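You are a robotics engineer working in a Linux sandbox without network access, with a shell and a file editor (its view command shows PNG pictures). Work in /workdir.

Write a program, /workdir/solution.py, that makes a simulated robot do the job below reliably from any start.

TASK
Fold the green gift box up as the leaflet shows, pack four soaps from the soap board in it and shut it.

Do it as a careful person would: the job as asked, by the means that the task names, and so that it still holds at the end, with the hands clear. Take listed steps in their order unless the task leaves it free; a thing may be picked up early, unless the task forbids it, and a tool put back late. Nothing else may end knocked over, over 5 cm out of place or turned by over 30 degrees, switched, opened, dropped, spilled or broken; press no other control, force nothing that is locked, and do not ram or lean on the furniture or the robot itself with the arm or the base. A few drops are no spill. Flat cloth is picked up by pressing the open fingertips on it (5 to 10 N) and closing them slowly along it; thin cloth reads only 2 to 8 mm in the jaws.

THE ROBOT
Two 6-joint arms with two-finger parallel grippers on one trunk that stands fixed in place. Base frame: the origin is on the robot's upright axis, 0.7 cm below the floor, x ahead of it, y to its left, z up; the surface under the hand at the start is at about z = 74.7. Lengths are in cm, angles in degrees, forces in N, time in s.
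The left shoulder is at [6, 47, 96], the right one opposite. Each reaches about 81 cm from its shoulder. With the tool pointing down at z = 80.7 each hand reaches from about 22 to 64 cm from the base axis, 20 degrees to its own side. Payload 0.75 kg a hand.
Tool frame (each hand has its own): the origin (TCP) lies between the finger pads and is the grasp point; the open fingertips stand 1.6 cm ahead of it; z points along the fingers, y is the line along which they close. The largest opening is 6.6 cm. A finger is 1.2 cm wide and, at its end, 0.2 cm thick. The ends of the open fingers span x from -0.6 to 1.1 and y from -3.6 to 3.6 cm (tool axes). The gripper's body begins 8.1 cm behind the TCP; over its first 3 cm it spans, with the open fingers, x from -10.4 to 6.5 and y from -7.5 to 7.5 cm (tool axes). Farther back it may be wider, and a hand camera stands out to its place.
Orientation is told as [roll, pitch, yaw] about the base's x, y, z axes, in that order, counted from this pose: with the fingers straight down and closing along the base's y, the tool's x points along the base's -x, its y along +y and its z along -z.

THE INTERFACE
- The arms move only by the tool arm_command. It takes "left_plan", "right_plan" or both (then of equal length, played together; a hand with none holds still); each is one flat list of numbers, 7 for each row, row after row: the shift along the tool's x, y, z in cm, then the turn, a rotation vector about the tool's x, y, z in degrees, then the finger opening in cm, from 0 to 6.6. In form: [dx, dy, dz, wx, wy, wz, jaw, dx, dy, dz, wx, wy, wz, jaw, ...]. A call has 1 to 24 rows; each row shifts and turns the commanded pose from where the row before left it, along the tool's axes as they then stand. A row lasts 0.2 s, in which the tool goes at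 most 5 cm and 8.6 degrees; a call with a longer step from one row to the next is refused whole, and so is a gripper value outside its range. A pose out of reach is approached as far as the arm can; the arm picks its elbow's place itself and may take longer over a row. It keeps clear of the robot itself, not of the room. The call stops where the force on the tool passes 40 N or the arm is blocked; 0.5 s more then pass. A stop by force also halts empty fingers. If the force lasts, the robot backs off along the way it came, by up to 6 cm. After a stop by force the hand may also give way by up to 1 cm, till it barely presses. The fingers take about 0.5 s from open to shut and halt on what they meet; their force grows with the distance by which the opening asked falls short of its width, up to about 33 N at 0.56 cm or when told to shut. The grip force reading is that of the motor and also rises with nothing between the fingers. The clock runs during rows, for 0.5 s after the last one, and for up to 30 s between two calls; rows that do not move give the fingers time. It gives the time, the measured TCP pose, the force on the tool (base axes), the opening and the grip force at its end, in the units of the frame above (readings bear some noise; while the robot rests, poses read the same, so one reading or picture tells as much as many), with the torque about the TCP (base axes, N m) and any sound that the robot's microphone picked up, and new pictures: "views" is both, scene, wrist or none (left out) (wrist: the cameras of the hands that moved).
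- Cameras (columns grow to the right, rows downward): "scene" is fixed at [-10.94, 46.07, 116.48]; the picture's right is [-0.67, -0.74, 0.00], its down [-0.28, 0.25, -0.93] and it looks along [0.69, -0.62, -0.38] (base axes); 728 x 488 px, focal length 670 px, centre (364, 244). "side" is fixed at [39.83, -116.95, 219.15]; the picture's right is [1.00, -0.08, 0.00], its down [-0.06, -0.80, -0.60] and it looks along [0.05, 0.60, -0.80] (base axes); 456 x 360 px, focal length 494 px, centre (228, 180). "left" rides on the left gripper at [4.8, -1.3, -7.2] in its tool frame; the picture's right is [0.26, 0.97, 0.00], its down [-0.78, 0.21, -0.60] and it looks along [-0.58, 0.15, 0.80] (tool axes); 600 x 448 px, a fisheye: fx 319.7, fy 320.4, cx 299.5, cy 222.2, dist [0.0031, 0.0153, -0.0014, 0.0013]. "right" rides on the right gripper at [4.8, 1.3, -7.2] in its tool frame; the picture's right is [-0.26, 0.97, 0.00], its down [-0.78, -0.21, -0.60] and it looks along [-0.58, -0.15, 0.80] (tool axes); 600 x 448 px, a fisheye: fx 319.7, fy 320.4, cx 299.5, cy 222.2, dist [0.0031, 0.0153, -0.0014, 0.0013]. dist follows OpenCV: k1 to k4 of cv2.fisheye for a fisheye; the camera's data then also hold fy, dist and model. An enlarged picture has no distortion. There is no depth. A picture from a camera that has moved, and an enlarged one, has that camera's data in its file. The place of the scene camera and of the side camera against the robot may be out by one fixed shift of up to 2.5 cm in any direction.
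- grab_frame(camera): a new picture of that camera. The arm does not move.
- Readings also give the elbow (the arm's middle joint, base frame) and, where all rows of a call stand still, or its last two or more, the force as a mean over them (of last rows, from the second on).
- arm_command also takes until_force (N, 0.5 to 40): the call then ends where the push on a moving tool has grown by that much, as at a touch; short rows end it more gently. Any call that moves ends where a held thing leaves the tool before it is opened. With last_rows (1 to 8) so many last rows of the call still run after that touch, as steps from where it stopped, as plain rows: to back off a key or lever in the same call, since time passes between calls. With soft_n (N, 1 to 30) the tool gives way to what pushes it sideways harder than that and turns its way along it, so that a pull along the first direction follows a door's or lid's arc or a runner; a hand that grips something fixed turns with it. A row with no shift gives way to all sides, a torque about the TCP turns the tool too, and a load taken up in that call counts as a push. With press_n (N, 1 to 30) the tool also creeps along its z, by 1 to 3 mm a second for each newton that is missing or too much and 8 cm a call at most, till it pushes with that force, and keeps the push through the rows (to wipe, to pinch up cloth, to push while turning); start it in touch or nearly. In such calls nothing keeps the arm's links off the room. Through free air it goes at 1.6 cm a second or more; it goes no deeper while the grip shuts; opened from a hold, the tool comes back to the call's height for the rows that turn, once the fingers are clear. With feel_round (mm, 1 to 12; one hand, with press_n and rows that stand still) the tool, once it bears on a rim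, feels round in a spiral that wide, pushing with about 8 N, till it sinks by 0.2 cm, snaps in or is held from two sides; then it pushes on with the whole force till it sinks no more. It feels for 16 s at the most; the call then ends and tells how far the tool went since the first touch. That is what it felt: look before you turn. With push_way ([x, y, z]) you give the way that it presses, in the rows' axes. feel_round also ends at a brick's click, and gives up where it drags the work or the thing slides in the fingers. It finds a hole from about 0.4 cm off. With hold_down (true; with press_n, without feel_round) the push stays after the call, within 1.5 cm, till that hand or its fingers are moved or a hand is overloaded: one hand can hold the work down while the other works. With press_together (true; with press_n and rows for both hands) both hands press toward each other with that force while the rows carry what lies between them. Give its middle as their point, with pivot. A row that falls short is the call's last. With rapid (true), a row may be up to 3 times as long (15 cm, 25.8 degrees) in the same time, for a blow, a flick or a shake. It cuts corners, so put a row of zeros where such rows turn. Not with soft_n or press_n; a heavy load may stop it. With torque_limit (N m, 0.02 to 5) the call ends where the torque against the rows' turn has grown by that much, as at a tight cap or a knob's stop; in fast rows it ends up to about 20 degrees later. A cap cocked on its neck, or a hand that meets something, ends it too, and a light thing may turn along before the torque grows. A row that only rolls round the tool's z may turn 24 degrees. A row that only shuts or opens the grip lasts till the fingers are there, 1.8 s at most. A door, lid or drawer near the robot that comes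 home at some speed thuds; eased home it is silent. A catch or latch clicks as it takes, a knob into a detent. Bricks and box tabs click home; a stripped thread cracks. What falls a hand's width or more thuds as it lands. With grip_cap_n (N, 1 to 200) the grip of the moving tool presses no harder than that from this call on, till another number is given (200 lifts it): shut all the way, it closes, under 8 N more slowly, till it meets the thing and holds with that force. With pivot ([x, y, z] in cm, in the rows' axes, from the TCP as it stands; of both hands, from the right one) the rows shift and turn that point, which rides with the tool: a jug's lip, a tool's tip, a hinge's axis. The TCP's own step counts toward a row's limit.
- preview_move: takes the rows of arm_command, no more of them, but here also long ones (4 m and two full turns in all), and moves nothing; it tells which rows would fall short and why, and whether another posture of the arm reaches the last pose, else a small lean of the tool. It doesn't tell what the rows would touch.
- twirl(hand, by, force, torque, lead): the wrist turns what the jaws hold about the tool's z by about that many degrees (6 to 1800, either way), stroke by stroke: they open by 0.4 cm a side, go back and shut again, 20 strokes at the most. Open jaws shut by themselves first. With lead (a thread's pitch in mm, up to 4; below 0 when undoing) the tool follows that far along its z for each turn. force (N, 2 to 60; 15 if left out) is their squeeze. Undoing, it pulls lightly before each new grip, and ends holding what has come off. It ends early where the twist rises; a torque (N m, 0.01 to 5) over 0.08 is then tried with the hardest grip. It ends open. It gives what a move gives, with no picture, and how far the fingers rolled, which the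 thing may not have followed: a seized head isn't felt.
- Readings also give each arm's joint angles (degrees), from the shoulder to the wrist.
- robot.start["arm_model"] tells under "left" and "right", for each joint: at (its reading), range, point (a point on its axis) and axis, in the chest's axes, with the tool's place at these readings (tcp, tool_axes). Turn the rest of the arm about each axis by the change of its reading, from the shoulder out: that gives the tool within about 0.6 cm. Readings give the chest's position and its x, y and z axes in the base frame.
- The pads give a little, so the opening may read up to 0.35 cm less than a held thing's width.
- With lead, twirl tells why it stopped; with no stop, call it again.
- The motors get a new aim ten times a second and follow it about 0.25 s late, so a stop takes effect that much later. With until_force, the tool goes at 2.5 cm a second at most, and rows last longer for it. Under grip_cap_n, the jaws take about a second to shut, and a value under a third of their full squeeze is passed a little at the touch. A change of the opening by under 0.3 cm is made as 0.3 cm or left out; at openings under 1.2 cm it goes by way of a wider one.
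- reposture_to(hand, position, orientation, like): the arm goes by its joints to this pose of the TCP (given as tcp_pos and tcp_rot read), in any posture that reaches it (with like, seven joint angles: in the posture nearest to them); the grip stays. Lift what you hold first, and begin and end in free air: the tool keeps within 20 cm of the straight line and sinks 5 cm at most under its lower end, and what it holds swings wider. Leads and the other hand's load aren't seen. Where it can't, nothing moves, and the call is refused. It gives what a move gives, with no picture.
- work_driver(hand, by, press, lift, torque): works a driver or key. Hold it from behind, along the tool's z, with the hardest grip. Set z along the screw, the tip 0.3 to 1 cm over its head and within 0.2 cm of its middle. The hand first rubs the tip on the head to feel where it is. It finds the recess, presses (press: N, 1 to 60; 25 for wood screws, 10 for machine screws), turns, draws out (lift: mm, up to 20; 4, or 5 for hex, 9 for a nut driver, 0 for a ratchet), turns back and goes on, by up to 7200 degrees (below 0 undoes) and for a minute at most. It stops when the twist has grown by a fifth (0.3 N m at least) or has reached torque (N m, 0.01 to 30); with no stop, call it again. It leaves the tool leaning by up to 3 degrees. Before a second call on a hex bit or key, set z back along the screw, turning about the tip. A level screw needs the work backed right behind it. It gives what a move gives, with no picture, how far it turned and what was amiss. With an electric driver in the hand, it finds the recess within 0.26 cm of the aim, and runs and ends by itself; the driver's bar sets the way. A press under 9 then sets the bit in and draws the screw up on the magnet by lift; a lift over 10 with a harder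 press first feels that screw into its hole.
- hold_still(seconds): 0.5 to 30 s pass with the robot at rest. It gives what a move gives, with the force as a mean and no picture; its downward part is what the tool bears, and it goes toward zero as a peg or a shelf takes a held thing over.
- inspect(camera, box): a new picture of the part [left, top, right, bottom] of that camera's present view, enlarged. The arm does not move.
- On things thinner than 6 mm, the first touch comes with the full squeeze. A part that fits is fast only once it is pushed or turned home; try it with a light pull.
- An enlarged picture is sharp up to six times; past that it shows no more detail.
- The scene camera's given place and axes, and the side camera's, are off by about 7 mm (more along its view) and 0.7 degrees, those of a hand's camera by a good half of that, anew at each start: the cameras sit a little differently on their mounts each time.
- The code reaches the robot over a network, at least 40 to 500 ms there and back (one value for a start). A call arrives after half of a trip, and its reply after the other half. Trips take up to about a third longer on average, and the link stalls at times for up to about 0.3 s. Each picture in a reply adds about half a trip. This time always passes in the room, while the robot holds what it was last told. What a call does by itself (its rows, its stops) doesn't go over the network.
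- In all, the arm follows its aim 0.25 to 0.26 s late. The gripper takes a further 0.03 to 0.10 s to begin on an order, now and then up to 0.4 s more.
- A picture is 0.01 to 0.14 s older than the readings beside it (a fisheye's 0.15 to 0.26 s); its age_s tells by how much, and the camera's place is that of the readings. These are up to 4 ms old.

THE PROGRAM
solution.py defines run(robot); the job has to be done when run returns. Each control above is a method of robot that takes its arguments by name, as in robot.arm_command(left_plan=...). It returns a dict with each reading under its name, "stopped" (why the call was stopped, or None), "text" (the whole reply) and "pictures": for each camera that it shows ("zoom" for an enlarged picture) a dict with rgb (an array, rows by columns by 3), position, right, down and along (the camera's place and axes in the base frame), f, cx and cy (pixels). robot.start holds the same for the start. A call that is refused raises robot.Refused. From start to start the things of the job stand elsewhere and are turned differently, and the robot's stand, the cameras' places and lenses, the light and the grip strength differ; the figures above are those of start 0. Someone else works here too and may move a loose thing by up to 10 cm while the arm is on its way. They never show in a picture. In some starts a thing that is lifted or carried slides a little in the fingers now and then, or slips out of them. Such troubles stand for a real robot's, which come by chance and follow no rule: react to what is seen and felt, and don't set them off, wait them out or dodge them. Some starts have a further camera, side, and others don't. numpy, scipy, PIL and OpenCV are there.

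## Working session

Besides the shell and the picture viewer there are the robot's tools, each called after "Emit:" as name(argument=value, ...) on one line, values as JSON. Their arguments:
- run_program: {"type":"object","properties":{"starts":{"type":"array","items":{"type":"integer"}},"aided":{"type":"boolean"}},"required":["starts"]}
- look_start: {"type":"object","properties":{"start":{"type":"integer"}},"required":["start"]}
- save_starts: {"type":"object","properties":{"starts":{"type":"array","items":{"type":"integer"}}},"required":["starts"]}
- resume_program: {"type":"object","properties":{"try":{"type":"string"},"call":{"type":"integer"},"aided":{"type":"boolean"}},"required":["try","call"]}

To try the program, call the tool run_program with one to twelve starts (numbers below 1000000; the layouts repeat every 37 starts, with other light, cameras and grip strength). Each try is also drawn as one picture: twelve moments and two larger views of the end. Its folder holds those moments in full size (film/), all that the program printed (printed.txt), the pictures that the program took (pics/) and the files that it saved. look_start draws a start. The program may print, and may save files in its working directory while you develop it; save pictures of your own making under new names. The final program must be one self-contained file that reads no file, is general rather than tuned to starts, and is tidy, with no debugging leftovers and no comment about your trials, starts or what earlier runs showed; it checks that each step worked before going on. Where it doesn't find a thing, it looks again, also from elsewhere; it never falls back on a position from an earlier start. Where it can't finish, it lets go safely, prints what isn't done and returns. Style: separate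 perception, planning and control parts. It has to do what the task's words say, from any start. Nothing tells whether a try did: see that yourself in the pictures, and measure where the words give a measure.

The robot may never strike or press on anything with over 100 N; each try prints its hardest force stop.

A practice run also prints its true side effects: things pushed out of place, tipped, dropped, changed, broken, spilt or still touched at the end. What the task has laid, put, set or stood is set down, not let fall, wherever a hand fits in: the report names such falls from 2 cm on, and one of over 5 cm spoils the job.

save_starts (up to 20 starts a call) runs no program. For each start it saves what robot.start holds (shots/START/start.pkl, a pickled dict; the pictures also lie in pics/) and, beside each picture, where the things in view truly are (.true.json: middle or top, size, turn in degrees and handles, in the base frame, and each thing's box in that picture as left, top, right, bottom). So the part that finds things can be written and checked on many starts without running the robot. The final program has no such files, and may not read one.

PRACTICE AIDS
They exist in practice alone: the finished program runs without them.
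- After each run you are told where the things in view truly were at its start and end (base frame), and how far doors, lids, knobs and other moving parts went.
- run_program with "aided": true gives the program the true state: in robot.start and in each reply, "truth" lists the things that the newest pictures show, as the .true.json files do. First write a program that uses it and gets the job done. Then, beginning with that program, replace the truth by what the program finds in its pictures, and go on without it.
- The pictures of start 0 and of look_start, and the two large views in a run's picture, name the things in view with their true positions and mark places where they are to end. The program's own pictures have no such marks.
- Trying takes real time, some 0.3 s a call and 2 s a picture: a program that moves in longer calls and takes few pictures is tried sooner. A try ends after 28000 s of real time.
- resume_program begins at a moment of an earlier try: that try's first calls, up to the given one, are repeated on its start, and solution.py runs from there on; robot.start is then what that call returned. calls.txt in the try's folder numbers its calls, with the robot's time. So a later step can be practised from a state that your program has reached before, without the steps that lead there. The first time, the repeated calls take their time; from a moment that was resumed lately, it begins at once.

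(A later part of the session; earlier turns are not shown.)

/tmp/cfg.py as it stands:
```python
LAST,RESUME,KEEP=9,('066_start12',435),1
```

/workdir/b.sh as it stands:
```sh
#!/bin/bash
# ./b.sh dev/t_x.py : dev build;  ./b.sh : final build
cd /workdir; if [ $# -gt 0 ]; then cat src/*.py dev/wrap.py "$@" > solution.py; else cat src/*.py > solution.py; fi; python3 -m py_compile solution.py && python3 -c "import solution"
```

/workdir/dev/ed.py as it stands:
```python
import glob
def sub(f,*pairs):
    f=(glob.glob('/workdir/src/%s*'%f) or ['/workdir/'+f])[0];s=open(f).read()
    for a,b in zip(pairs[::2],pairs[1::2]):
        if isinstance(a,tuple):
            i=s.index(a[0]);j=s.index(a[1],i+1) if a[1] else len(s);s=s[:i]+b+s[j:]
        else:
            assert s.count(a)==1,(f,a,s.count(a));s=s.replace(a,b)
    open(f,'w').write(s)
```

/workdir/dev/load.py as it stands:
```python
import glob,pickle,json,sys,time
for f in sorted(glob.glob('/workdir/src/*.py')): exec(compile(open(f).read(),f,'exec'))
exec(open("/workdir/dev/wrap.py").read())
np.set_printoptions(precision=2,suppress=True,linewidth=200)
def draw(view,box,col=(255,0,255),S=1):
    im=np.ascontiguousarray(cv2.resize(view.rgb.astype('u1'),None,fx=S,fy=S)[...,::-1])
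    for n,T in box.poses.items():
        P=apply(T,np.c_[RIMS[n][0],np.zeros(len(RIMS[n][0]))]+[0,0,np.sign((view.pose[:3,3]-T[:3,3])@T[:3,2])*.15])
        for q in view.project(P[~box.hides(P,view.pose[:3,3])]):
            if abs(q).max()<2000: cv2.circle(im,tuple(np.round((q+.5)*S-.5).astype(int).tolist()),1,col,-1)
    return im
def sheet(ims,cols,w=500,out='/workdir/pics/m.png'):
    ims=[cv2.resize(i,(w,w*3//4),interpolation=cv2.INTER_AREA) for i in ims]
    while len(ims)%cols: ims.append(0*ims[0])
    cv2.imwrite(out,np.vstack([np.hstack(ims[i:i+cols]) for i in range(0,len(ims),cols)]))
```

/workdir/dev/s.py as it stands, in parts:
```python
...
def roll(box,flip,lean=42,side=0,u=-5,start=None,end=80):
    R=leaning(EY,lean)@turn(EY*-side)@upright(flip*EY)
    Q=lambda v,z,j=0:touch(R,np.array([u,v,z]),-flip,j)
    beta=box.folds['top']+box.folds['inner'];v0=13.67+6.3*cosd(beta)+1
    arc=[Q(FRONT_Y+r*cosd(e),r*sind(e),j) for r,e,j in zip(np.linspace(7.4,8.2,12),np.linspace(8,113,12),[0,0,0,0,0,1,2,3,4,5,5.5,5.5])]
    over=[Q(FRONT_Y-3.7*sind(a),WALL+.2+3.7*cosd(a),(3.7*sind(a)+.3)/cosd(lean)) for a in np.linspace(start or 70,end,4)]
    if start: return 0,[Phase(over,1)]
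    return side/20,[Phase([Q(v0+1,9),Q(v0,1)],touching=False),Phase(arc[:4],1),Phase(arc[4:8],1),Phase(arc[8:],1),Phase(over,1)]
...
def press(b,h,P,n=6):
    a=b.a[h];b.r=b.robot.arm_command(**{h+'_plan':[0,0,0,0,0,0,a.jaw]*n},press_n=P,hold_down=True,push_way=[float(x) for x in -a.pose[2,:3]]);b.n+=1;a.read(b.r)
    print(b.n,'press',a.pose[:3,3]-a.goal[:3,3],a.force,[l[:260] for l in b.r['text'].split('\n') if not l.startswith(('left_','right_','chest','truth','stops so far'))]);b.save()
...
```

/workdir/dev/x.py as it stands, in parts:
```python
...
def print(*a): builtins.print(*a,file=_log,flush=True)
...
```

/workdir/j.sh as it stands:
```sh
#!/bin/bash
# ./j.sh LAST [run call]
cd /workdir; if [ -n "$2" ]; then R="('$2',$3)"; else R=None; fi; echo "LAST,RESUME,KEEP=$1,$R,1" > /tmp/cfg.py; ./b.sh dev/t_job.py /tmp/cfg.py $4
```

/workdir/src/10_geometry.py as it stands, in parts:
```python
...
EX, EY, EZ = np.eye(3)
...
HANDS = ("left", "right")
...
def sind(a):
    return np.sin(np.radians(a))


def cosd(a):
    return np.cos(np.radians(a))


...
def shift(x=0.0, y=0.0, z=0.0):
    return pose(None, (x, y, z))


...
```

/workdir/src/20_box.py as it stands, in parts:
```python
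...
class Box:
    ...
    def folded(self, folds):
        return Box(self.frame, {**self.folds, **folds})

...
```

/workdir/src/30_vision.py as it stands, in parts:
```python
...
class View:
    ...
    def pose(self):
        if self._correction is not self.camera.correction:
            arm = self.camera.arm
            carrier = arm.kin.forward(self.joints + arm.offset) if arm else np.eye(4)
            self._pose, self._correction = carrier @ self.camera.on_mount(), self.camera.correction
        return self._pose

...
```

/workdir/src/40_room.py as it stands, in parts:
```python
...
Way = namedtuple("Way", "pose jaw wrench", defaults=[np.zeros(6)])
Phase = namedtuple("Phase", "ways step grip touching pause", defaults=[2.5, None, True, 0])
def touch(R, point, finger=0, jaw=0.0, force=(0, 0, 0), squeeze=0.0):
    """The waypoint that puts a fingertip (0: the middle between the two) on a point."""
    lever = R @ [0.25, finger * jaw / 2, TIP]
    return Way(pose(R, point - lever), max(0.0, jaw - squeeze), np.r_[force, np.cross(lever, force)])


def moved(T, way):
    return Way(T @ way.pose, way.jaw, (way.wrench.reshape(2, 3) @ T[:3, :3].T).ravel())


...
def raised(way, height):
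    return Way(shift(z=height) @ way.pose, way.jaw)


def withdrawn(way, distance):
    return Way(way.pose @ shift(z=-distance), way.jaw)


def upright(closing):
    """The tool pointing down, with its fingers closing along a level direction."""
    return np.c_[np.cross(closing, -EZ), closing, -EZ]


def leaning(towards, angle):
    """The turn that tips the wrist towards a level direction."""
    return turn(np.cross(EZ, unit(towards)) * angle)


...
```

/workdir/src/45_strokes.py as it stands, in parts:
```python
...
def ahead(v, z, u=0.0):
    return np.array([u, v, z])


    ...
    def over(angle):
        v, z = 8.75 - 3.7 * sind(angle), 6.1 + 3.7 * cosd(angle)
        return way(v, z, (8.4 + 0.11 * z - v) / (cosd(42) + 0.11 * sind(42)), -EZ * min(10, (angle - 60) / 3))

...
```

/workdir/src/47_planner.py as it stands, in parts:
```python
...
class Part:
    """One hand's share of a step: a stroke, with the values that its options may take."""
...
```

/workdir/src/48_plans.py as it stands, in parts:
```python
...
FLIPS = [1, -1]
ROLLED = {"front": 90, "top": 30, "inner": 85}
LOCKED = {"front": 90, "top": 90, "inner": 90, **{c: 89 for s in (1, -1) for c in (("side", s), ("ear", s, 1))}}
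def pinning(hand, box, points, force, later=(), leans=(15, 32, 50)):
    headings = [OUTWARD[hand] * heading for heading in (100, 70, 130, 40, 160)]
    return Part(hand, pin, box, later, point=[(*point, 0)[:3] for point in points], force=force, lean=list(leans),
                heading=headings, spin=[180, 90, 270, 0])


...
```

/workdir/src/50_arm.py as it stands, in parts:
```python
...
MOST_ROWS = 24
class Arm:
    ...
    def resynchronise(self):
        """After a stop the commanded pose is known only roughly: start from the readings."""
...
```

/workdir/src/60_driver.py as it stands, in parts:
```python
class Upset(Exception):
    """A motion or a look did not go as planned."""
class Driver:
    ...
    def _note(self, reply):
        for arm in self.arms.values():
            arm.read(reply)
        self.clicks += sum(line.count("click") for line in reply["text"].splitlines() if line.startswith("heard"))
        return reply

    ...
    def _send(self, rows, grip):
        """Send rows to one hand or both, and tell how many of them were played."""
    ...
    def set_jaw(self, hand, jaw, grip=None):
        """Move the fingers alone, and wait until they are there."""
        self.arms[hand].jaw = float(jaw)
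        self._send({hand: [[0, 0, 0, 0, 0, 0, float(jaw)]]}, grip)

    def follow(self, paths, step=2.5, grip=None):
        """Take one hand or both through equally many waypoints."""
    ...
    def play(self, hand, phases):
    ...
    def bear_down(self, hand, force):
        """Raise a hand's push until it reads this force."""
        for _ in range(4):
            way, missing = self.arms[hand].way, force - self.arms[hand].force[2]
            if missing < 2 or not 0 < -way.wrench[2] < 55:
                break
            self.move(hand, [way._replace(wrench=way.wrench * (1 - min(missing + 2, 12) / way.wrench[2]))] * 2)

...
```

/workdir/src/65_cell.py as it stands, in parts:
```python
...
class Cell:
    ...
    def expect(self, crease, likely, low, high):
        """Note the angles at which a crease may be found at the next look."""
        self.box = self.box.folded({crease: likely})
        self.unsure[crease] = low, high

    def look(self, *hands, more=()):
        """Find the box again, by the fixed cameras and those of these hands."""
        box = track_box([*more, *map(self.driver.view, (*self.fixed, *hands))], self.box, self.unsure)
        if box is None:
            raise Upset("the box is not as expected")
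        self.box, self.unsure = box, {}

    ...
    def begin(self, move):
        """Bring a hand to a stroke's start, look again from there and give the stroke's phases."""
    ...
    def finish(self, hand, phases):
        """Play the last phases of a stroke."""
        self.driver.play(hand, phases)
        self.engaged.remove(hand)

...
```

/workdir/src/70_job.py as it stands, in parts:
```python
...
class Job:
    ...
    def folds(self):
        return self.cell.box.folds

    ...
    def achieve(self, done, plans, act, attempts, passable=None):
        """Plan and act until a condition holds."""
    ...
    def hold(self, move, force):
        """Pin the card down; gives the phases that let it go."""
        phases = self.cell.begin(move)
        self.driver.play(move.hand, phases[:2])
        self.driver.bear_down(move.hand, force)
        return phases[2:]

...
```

```bash
cd /workdir && cat > solution.py <<'E'
def run(robot):
    def s(t,r): print(t,[(r[h+'_tcp_pos'][2],r[h+'_wrist_force']) for h in ('left','right')],r['stopped'])
    r=robot.start
    zl,zr=r['left_tcp_pos'][2],r['right_tcp_pos'][2]
    r=robot.arm_command(left_plan=[0,0,(zl-79)/12,0,0,0,0]*12,right_plan=[0,0,(zr-79)/12,0,0,0,0]*12);s('down',r)
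    while r['left_wrist_force'][2]<15: r=robot.arm_command(left_plan=[0,0,.7,0,0,0,0])
    s('pressed',r)
    for i in range(12):
        r=robot.arm_command(right_plan=[0,0,.5,0,0,0,0]*2)
        if r['stopped']: break
    s('stop',r); s('wait',robot.hold_still(seconds=1))
E
```

```text
(no output)
```

Emit:
run_program(starts=[0])

```text
start 0: the program ran to its end; ended at 19 s after 14 calls; force stops 1, the hardest at 40 N; side effects: none; picture: runs/068_start0/film.png
truly, at the start (base frame, cm): green gift box middle [52.2, -22.2, 74.9], turned -165.0 degrees; soap middle [45.3, 19.5, 76.5], turned 131.0 degrees; green gift box inside top [52.2, -22.3, 75.0], turned -165.0 degrees; soap middle [39.3, 14.8, 76.5], turned 135.0 degrees; soap middle [50.1, 25.4, 76.5], turned 136.0 degrees; soap middle [34.4, 8.9, 76.5], turned 132.0 degrees; green gift box right front ear middle [37.5, -14.9, 74.9], turned to -0.0 degrees (shut 90.0, open 0.0); green gift box right side middle [40.2, -25.3, 74.9], turned to 0.0 degrees (shut 90.0, open 0.0); green gift box front wall middle [49.4, -11.6, 74.9], turned to -0.0 degrees (shut 90.0, open 0.0); green gift box wall top middle [48.6, -8.6, 74.9], turned to -0.0 degrees (shut 90.0, open 0.0); green gift box inner wall middle [47.8, -5.7, 74.9], turned to -0.0 degrees (shut 90.0, open 0.0); green gift box right back ear middle [42.9, -35.7, 74.9], turned to 0.0 degrees (shut 90.0, open 0.0); green gift box back wall middle [55.0, -32.7, 74.9], turned to -0.0 degrees (shut 90.0, open 0.0); soap board middle [42.3, 17.1, 75.1], turned 134.0 degrees; green gift box left front ear middle [61.4, -8.6, 74.9], turned to -0.0 degrees (shut 90.0, open 0.0); green gift box left side middle [64.2, -19.0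, 74.9], turned to 0.0 degrees (shut 90.0, open 0.0)
truly, at the end (base frame, cm): green gift box middle [52.7, -21.7, 74.9], turned -165.0 degrees; soap middle [45.3, 19.5, 76.5], turned 131.0 degrees; green gift box inside top [52.8, -21.8, 75.0], turned -165.0 degrees; soap middle [39.3, 14.8, 76.5], turned 135.0 degrees; soap middle [50.1, 25.4, 76.5], turned 136.0 degrees; soap middle [34.4, 8.9, 76.5], turned 132.0 degrees; green gift box right front ear middle [38.0, -14.4, 74.9], turned to 0.4 degrees (shut 90.0, open 0.0); green gift box right side middle [40.7, -24.8, 74.9], turned to 0.0 degrees (shut 90.0, open 0.0); green gift box front wall middle [50.0, -11.1, 74.9], turned to 0.0 degrees (shut 90.0, open 0.0); green gift box wall top middle [49.2, -8.1, 74.9], turned to -0.0 degrees (shut 90.0, open 0.0); green gift box inner wall middle [48.4, -5.2, 74.9], turned to -0.0 degrees (shut 90.0, open 0.0); soap board middle [42.3, 17.1, 75.1], turned 134.0 degrees; green gift box right back ear middle [43.5, -35.2, 74.9], turned to -0.0 degrees (shut 90.0, open 0.0); green gift box back wall middle [55.5, -32.3, 74.9], turned to -0.0 degrees (shut 90.0, open 0.0); green gift box left front ear middle [62.0, -8.1, 74.9], turned to 0.0 degrees (shut 90.0, open 0.0); green gift box left side middle [64.8, -18.5, 74.9], turned to -0.0 degrees (shut 90.0, open 0.0)
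truly, parts that move: green gift box right front ear turns from 90 (shut) to 0 (open) degrees: -0 at the start, -0 to 0.5 on the way, 0.4 at the end; green gift box right side turns from 90 (shut) to 0 (open) degrees: 0 at the start, -0.1 to 0 on the way, 0 at the end; green gift box front wall turns from 90 (shut) to 0 (open) degrees: -0 at the start, -0 to -0 on the way, 0 at the end; green gift box wall top turns from 90 (shut) to 0 (open) degrees: -0 at the start, -0 to -0 on the way, -0 at the end; green gift box inner wall turns from 90 (shut) to 0 (open) degrees: -0 at the start, -0 to -0 on the way, -0 at the end; green gift box right back ear turns from 90 (shut) to 0 (open) degrees: 0 at the start, 0 to 0 on the way, -0 at the end; green gift box back wall turns from 90 (shut) to 0 (open) degrees: -0 at the start, -0.1 to -0 on the way, -0 at the end; green gift box left front ear turns from 90 (shut) to 0 (open) degrees: -0 at the start, -0 to -0 on the way, 0 at the end
down [(79.93, [2.2, -1.0, 3.4]), (80.02, [0.8, 1.5, 3.4])] None
pressed [(76.36, [-3.6, 8.0, 21.2]), (79.98, [0.4, 0.8, 2.8])] None
stop [(76.38, [-0.5, 0.0, 2.8]), (76.65, [-1.3, -0.4, 0.1])] stopped in row 2 (right hand): the force on the tool passed its limit at 40 N (the readings are from after the stop); the commanded pose is now the measured one
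wait [(76.38, [-0.6, 0.5, 2.0]), (76.65, [-1.6, -0.3, -1.2])] None
```

View /workdir/pics/layouts.png

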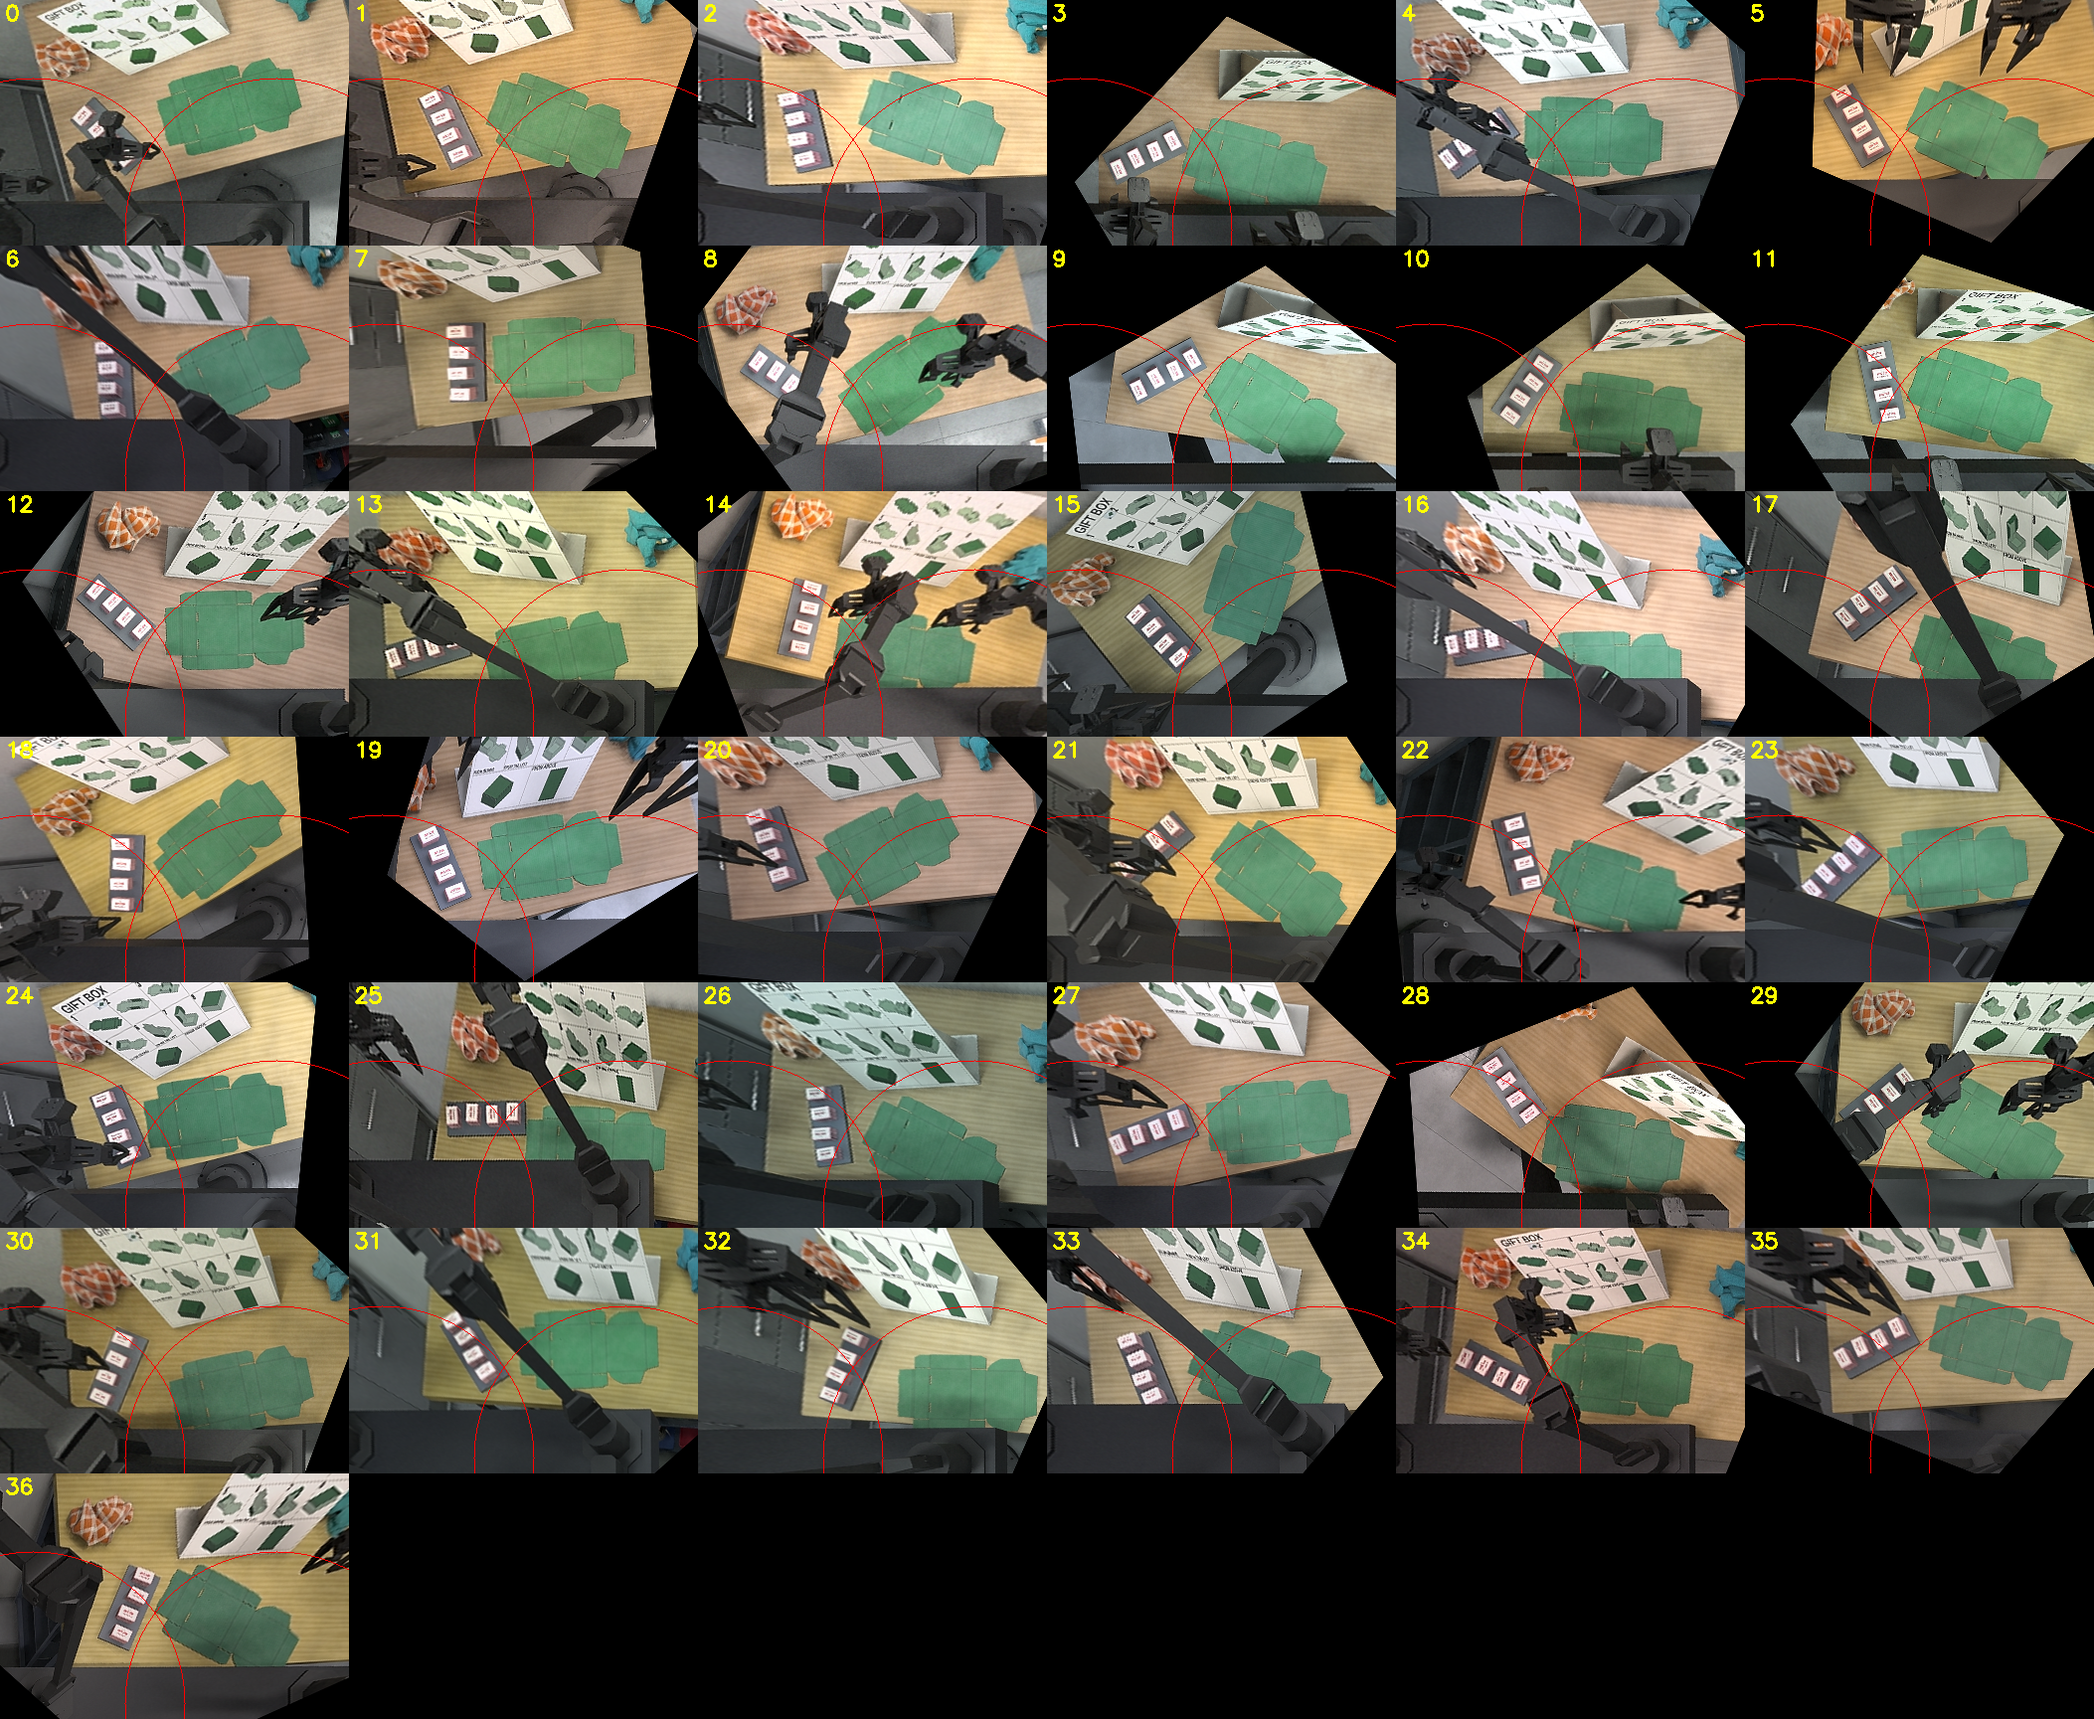

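```bash
cd /workdir && cat dev/plan1.py
```

```text
exec(open('/workdir/dev/load.py').read())
def stages():
    for s in (1,-1):
        for a in (17,37,82): yield f'side{s}>{a}',lambda b:bend_plans(b,('side',s),172),{('side',s):a}
    for t in (1,-1):
        for s in (1,-1): yield f'ear{s},{t}',lambda b:ear_plans(b,('ear',s,t)),{('ear',s,t):86}
    for a in (17,32): yield 'inner',lambda b:bend_plans(b,'inner',None),{'inner':a}
    yield 'front',front_plans,LOCKED
    for a in (17,37,60): yield f'flap>{a}',lambda b:bend_plans(b,'flap',None),{'flap':a}
    for s in (1,-1):
        for a in (18,39,88,95): yield f'wing{s}>{a}',lambda b:bend_plans(b,('wing',s),176),{('wing',s):a}
    yield 'raise',raise_plans,{'back':14}
    yield 'back',back_plans,{'back':45,'lid':2}
    if 'lid_plans' in globals():
        yield 'slots',packing_plans,{}
        yield 'crease',lid_crease_plans,{'lid':24}
        yield 'lid',lid_plans,{}
def sim(c):
    P=c.planner;b=c.box;print(' start',xyy(b.frame)[[0,1,3]].round())
    for name,plans,after in stages():
        t0=time.time();pl=plans(b);o=[]
        for attempt in range(7):
            v,m=P.choose(pl,b.frame)
            if v>1-attempt/7: break
            best,path=P.station(pl,b)
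            if best<v+.3 or len(path)<2: o.append('best%.1f'%best);break
            mv,fr=P.leg(b,path,drag_plans(b))
            if not mv: o.append(f'NOLEG{xyy(path[-1]).round()}');break
            b=b.placed(fr[-1]);o.append('+'.join(x.hand[0]+x.stroke.__name__[-3:] for x in mv)+str(xyy(b.frame)[[0,1,3]].round().astype(int)))
        if o or v<1 or '-v' in sys.argv: print('  ',name,'%.1f'%v,*o,'%.0fs'%(time.time()-t0),*([(x.hand[0],[y for k,y in x.choice.items() if k not in('states','name','top','force')]) for x in m] if '-v' in sys.argv else []),flush=True)
        b=b.folded(after)
if __name__=='__main__':
    for n in sys.argv[1:]:
        if n[0]!='-': c,F,truth=undump(sorted(glob.glob(f'runs/*_start{n}/cell.pkl'))[-1]);print(n,end='');c.chart(c.views);sim(c)
```

```bash
cd /workdir
cat > /tmp/e.py <<'E'
import sys; sys.path.insert(0,'/workdir/dev')
from ed import sub
sub('60',('    def _send','    def set_jaw'),'''    def _send(self, rows, grip):
        """Send rows to one hand or both, and tell how many of them were played.

        A stop slackens both arms. Card that gives way in the fingers causes one, too; then the work goes on.
        """
        order = {hand + "_plan": [x for row in rows[hand] for x in row] for hand in rows}
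        holds = {hand: [arm.way] * 2 for hand, arm in self.arms.items() if hand not in rows and arm.wrench.any()}
        reply = self._note(self.robot.arm_command(**order, **({"grip_cap_n": grip} if grip else {})))
        stop = re.search(r"stopped in row (\\d+)", reply["text"])
        shortfalls = [float(cm) for cm in re.findall(r"short by ([\\d.]+) cm", reply["text"])]
        for hand, arm in self.arms.items():
            if reply["stopped"] or hand + " hand out of reach" in reply["text"]:
                arm.resynchronise()
        if max(shortfalls, default=0) > 1.5 or reply["stopped"] and "left the tool" not in reply["text"]:
            raise Upset("the arm was stopped")
        if reply["stopped"] and holds:
            self.follow(holds)
        return int(stop[1]) if stop else MOST_ROWS

''',
'''        """Raise a hand's push until it reads this force."""
        for _ in range(4):
            way, missing = self.arms[hand].way, force - self.arms[hand].force[2]
            if missing < 2 or not 0 < -way.wrench[2] < 55:
''','''        """Raise a hand's push until it reads this force, unless it sinks in."""
        arm = self.arms[hand]
        for _ in range(4):
            way, missing = arm.way, force - arm.force[2]
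            if missing < 2 or not 0 < -way.wrench[2] < 55 or arm.pose[2, 3] < way.pose[2, 3] - 1.3:
''')
sub('45','''    end = Way(*over(130)[:2])
    clear = moved(shift(0, 0.4, 3.5), end._replace(jaw=end.jaw + 0.6))
    return [Phase([way(edge + 1, 8, lean=42 - ease), way(edge, 1, lean=42 - ease)], touching=False),
''','''    approach = [way(edge + 1, 8, lean=42 - ease), way(edge, 1, lean=42 - ease)]
    if box.folds["front"] > 30:
        approach, rising = [moved(shift(0, 8, height), over(60)) for height in (5, -2)], [moved(shift(0, 4, -1), over(60))]
    end = Way(*over(130)[:2])
    clear = moved(shift(0, 0.4, 3.5), end._replace(jaw=end.jaw + 0.6))
    return [Phase(approach, touching=False),
''',
'def raise_back','''def press_ridge(box, u, flip, lean, force):
    """Press on the ridge of the front wall with the back of a finger."""
    R = leaning(EY, lean) @ upright(flip * EY)
    tip = ahead(7.6, 6.2, u) - 1.3 * ahead(sind(lean + 27), cosd(lean + 27))
    on = touch(R, tip)
    return [Phase([withdrawn(raised(on, 4), 4), raised(on, 1.5)], touching=False),
            Phase([on, touch(R, tip, force=-EZ * force)]),
            Phase([on, raised(on, 1.5), withdrawn(raised(on, 2), 7)])]


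def raise_back''')
sub('48','''                 pinning("left", locked, [(-5.5 * s, 7.8, 5.6)], 22, leans=(25, 40)))''','''                 Part("left", press_ridge, locked, u=-6 * s, flip=FLIPS, lean=[50, 58], force=22))''',
'''ROLLED = {"front": 90, "top": 30, "inner": 85}
''','''ROLLED = {"front": 90, "top": 20, "inner": 100}
SPRUNG = {"front": 52, "top": 32, "inner": 72}
''')
sub('70',('    def lock_front','    def fold_back'),'''    def roll_over(self, holder, roll, squeeze):
        """Roll the front wall over and hold its two layers together; gives the phases that let them go."""
        cell, driver = self.cell, self.driver
        release = self.hold(holder, 20)
        rolling = cell.begin(roll)
        driver.play(roll.hand, rolling[:3])
        cell.box = cell.box.folded(ROLLED)
        cell.finish(holder.hand, release)
        squeezing = cell.begin(squeeze)
        driver.play(squeeze.hand, squeezing[:2])
        cell.finish(roll.hand, rolling[3:])
        driver.play(squeeze.hand, squeezing[2:3])
        cell.box = cell.box.folded(LOCKED)
        return squeezing[3:]

    def lock_front(self):
        def act(holder, roll, squeeze, press):
            clicks = self.driver.clicks
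            try:
                loosen = self.roll_over(holder, roll, squeeze)
                release = self.hold(press, 20)
                for force, jaw in product((25, 31), (0.7, 1.35, 0.7, 1.9)):
                    if self.driver.clicks < clicks + 2:
                        self.driver.bear_down(press.hand, force)
                        self.driver.set_jaw(squeeze.hand, jaw)
                self.cell.finish(press.hand, release)
                self.cell.finish(squeeze.hand, loosen)
            finally:
                for crease, angle in SPRUNG.items():
                    if self.driver.clicks < clicks + 2:
                        self.cell.expect(crease, angle, 0, 96)
            self.cell.look(*HANDS)

        self.achieve(lambda: self.folds["front"] > 83 and self.folds["top"] + self.folds["inner"] > 160, front_plans, act, 4)

''')
E
python3 /tmp/e.py && ./j.sh 13 066_start12 435
```

```text
(no output)
```

Emit:
resume_program(try="066_start12", call=435, aided=true)

```text
start 12: the program ran to its end; ended at 2135 s after 608 calls; force stops 0; side effects: none; picture: runs/069_start12/film.png
truly, at the start (base frame, cm): green gift box middle [42.4, -22.9, 74.9], turned -178.0 degrees; soap middle [56.6, 24.9, 76.6], turned 139.0 degrees; green gift box inside top [42.4, -23.1, 75.1], turned -178.0 degrees; soap middle [52.0, 18.8, 76.6], turned 134.0 degrees; soap middle [46.2, 13.8, 76.6], turned 138.0 degrees; soap middle [41.7, 7.7, 76.6], turned 135.0 degrees; green gift box right front ear middle [29.7, -12.5, 74.9], turned to -0.0 degrees (shut 90.0, open 0.0); green gift box front wall middle [42.1, -12.0, 74.9], turned to -0.0 degrees (shut 90.0, open 0.0); green gift box right side middle [30.0, -23.2, 74.9], turned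 to 0.0 degrees (shut 90.0, open 0.0); green gift box wall top middle [42.0, -8.9, 74.9], turned to -0.0 degrees (shut 90.0, open 0.0); green gift box inner wall middle [41.9, -5.8, 74.9], turned to -0.0 degrees (shut 90.0, open 0.0); green gift box right back ear middle [30.3, -34.0, 74.9], turned to 0.0 degrees (shut 90.0, open 0.0); green gift box left front ear middle [54.5, -11.8, 74.9], turned to -0.0 degrees (shut 90.0, open 0.0); green gift box back wall middle [42.7, -33.8, 74.9], turned to -0.0 degrees (shut 90.0, open 0.0); green gift box left side middle [54.8, -22.6, 74.9], turned to 0.0 degrees (shut 90.0, open 0.0); green gift box left back ear middle [55.1, -33.3, 74.9], turned to 0.0 degrees (shut 90.0, open 0.0)
truly, at the end (base frame, cm): green gift box middle [54.2, -57.7, 74.9], turned 36.0 degrees; soap middle [56.6, 24.9, 76.6], turned 139.0 degrees; green gift box inside top [54.1, -57.6, 75.1], turned 36.0 degrees; soap middle [52.0, 18.8, 76.6], turned 134.0 degrees; soap middle [46.2, 13.8, 76.6], turned 138.0 degrees; soap middle [41.7, 7.7, 76.6], turned 135.0 degrees; green gift box left lid wing middle [34.1, -45.4, 77.0], turned to 93.9 degrees (shut 90.0, open 0.0); green gift box lid flap middle [36.6, -33.4, 77.0], turned to 65.2 degrees (shut 90.0, open 0.0); green gift box left back ear middle [44.0, -55.0, 77.6], turned to 82.6 degrees (shut 90.0, open 0.0); green gift box lid middle [41.7, -40.4, 74.9], turned to -0.0 degrees (shut 90.0, open 0.0); green gift box back wall middle [47.8, -48.8, 74.9], turned to -0.0 degrees (shut 90.0, open 0.0); green gift box left side middle [46.4, -63.3, 77.7], turned to 91.4 degrees (shut 90.0, open 0.0); green gift box right back ear middle [54.9, -47.3, 77.7], turned to 87.5 degrees (shut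 90.0, open 0.0); green gift box right lid wing middle [50.4, -33.7, 76.0], turned to 32.4 degrees (shut 90.0, open 0.0); green gift box wall top middle [58.8, -64.1, 80.5], turned to 79.8 degrees (shut 90.0, open 0.0); green gift box right side middle [62.0, -52.1, 77.7], turned to 90.2 degrees (shut 90.0, open 0.0)
truly, parts that move: green gift box right front ear turns from 90 (shut) to 0 (open) degrees: -0 at the start, -0 to 119.1 on the way, 89.6 at the end; green gift box front wall turns from 90 (shut) to 0 (open) degrees: -0 at the start, -0.1 to 91.3 on the way, 89.6 at the end; green gift box right side turns from 90 (shut) to 0 (open) degrees: 0 at the start, 0 to 92.1 on the way, 90.2 at the end; green gift box wall top turns from 90 (shut) to 0 (open) degrees: -0 at the start, -0 to 80.5 on the way, 79.8 at the end; green gift box inner wall turns from 90 (shut) to 0 (open) degrees: -0 at the start, -0 to 125.3 on the way, 99.3 at the end; green gift box right back ear turns from 90 (shut) to 0 (open) degrees: 0 at the start, 0 to 90.8 on the way, 87.5 at the end; green gift box left front ear turns from 90 (shut) to 0 (open) degrees: -0 at the start, -0 to 103.9 on the way, 89.6 at the end; green gift box back wall turns from 90 (shut) to 0 (open) degrees: -0 at the start, -2.4 to 0.2 on the way, -0 at the end
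```

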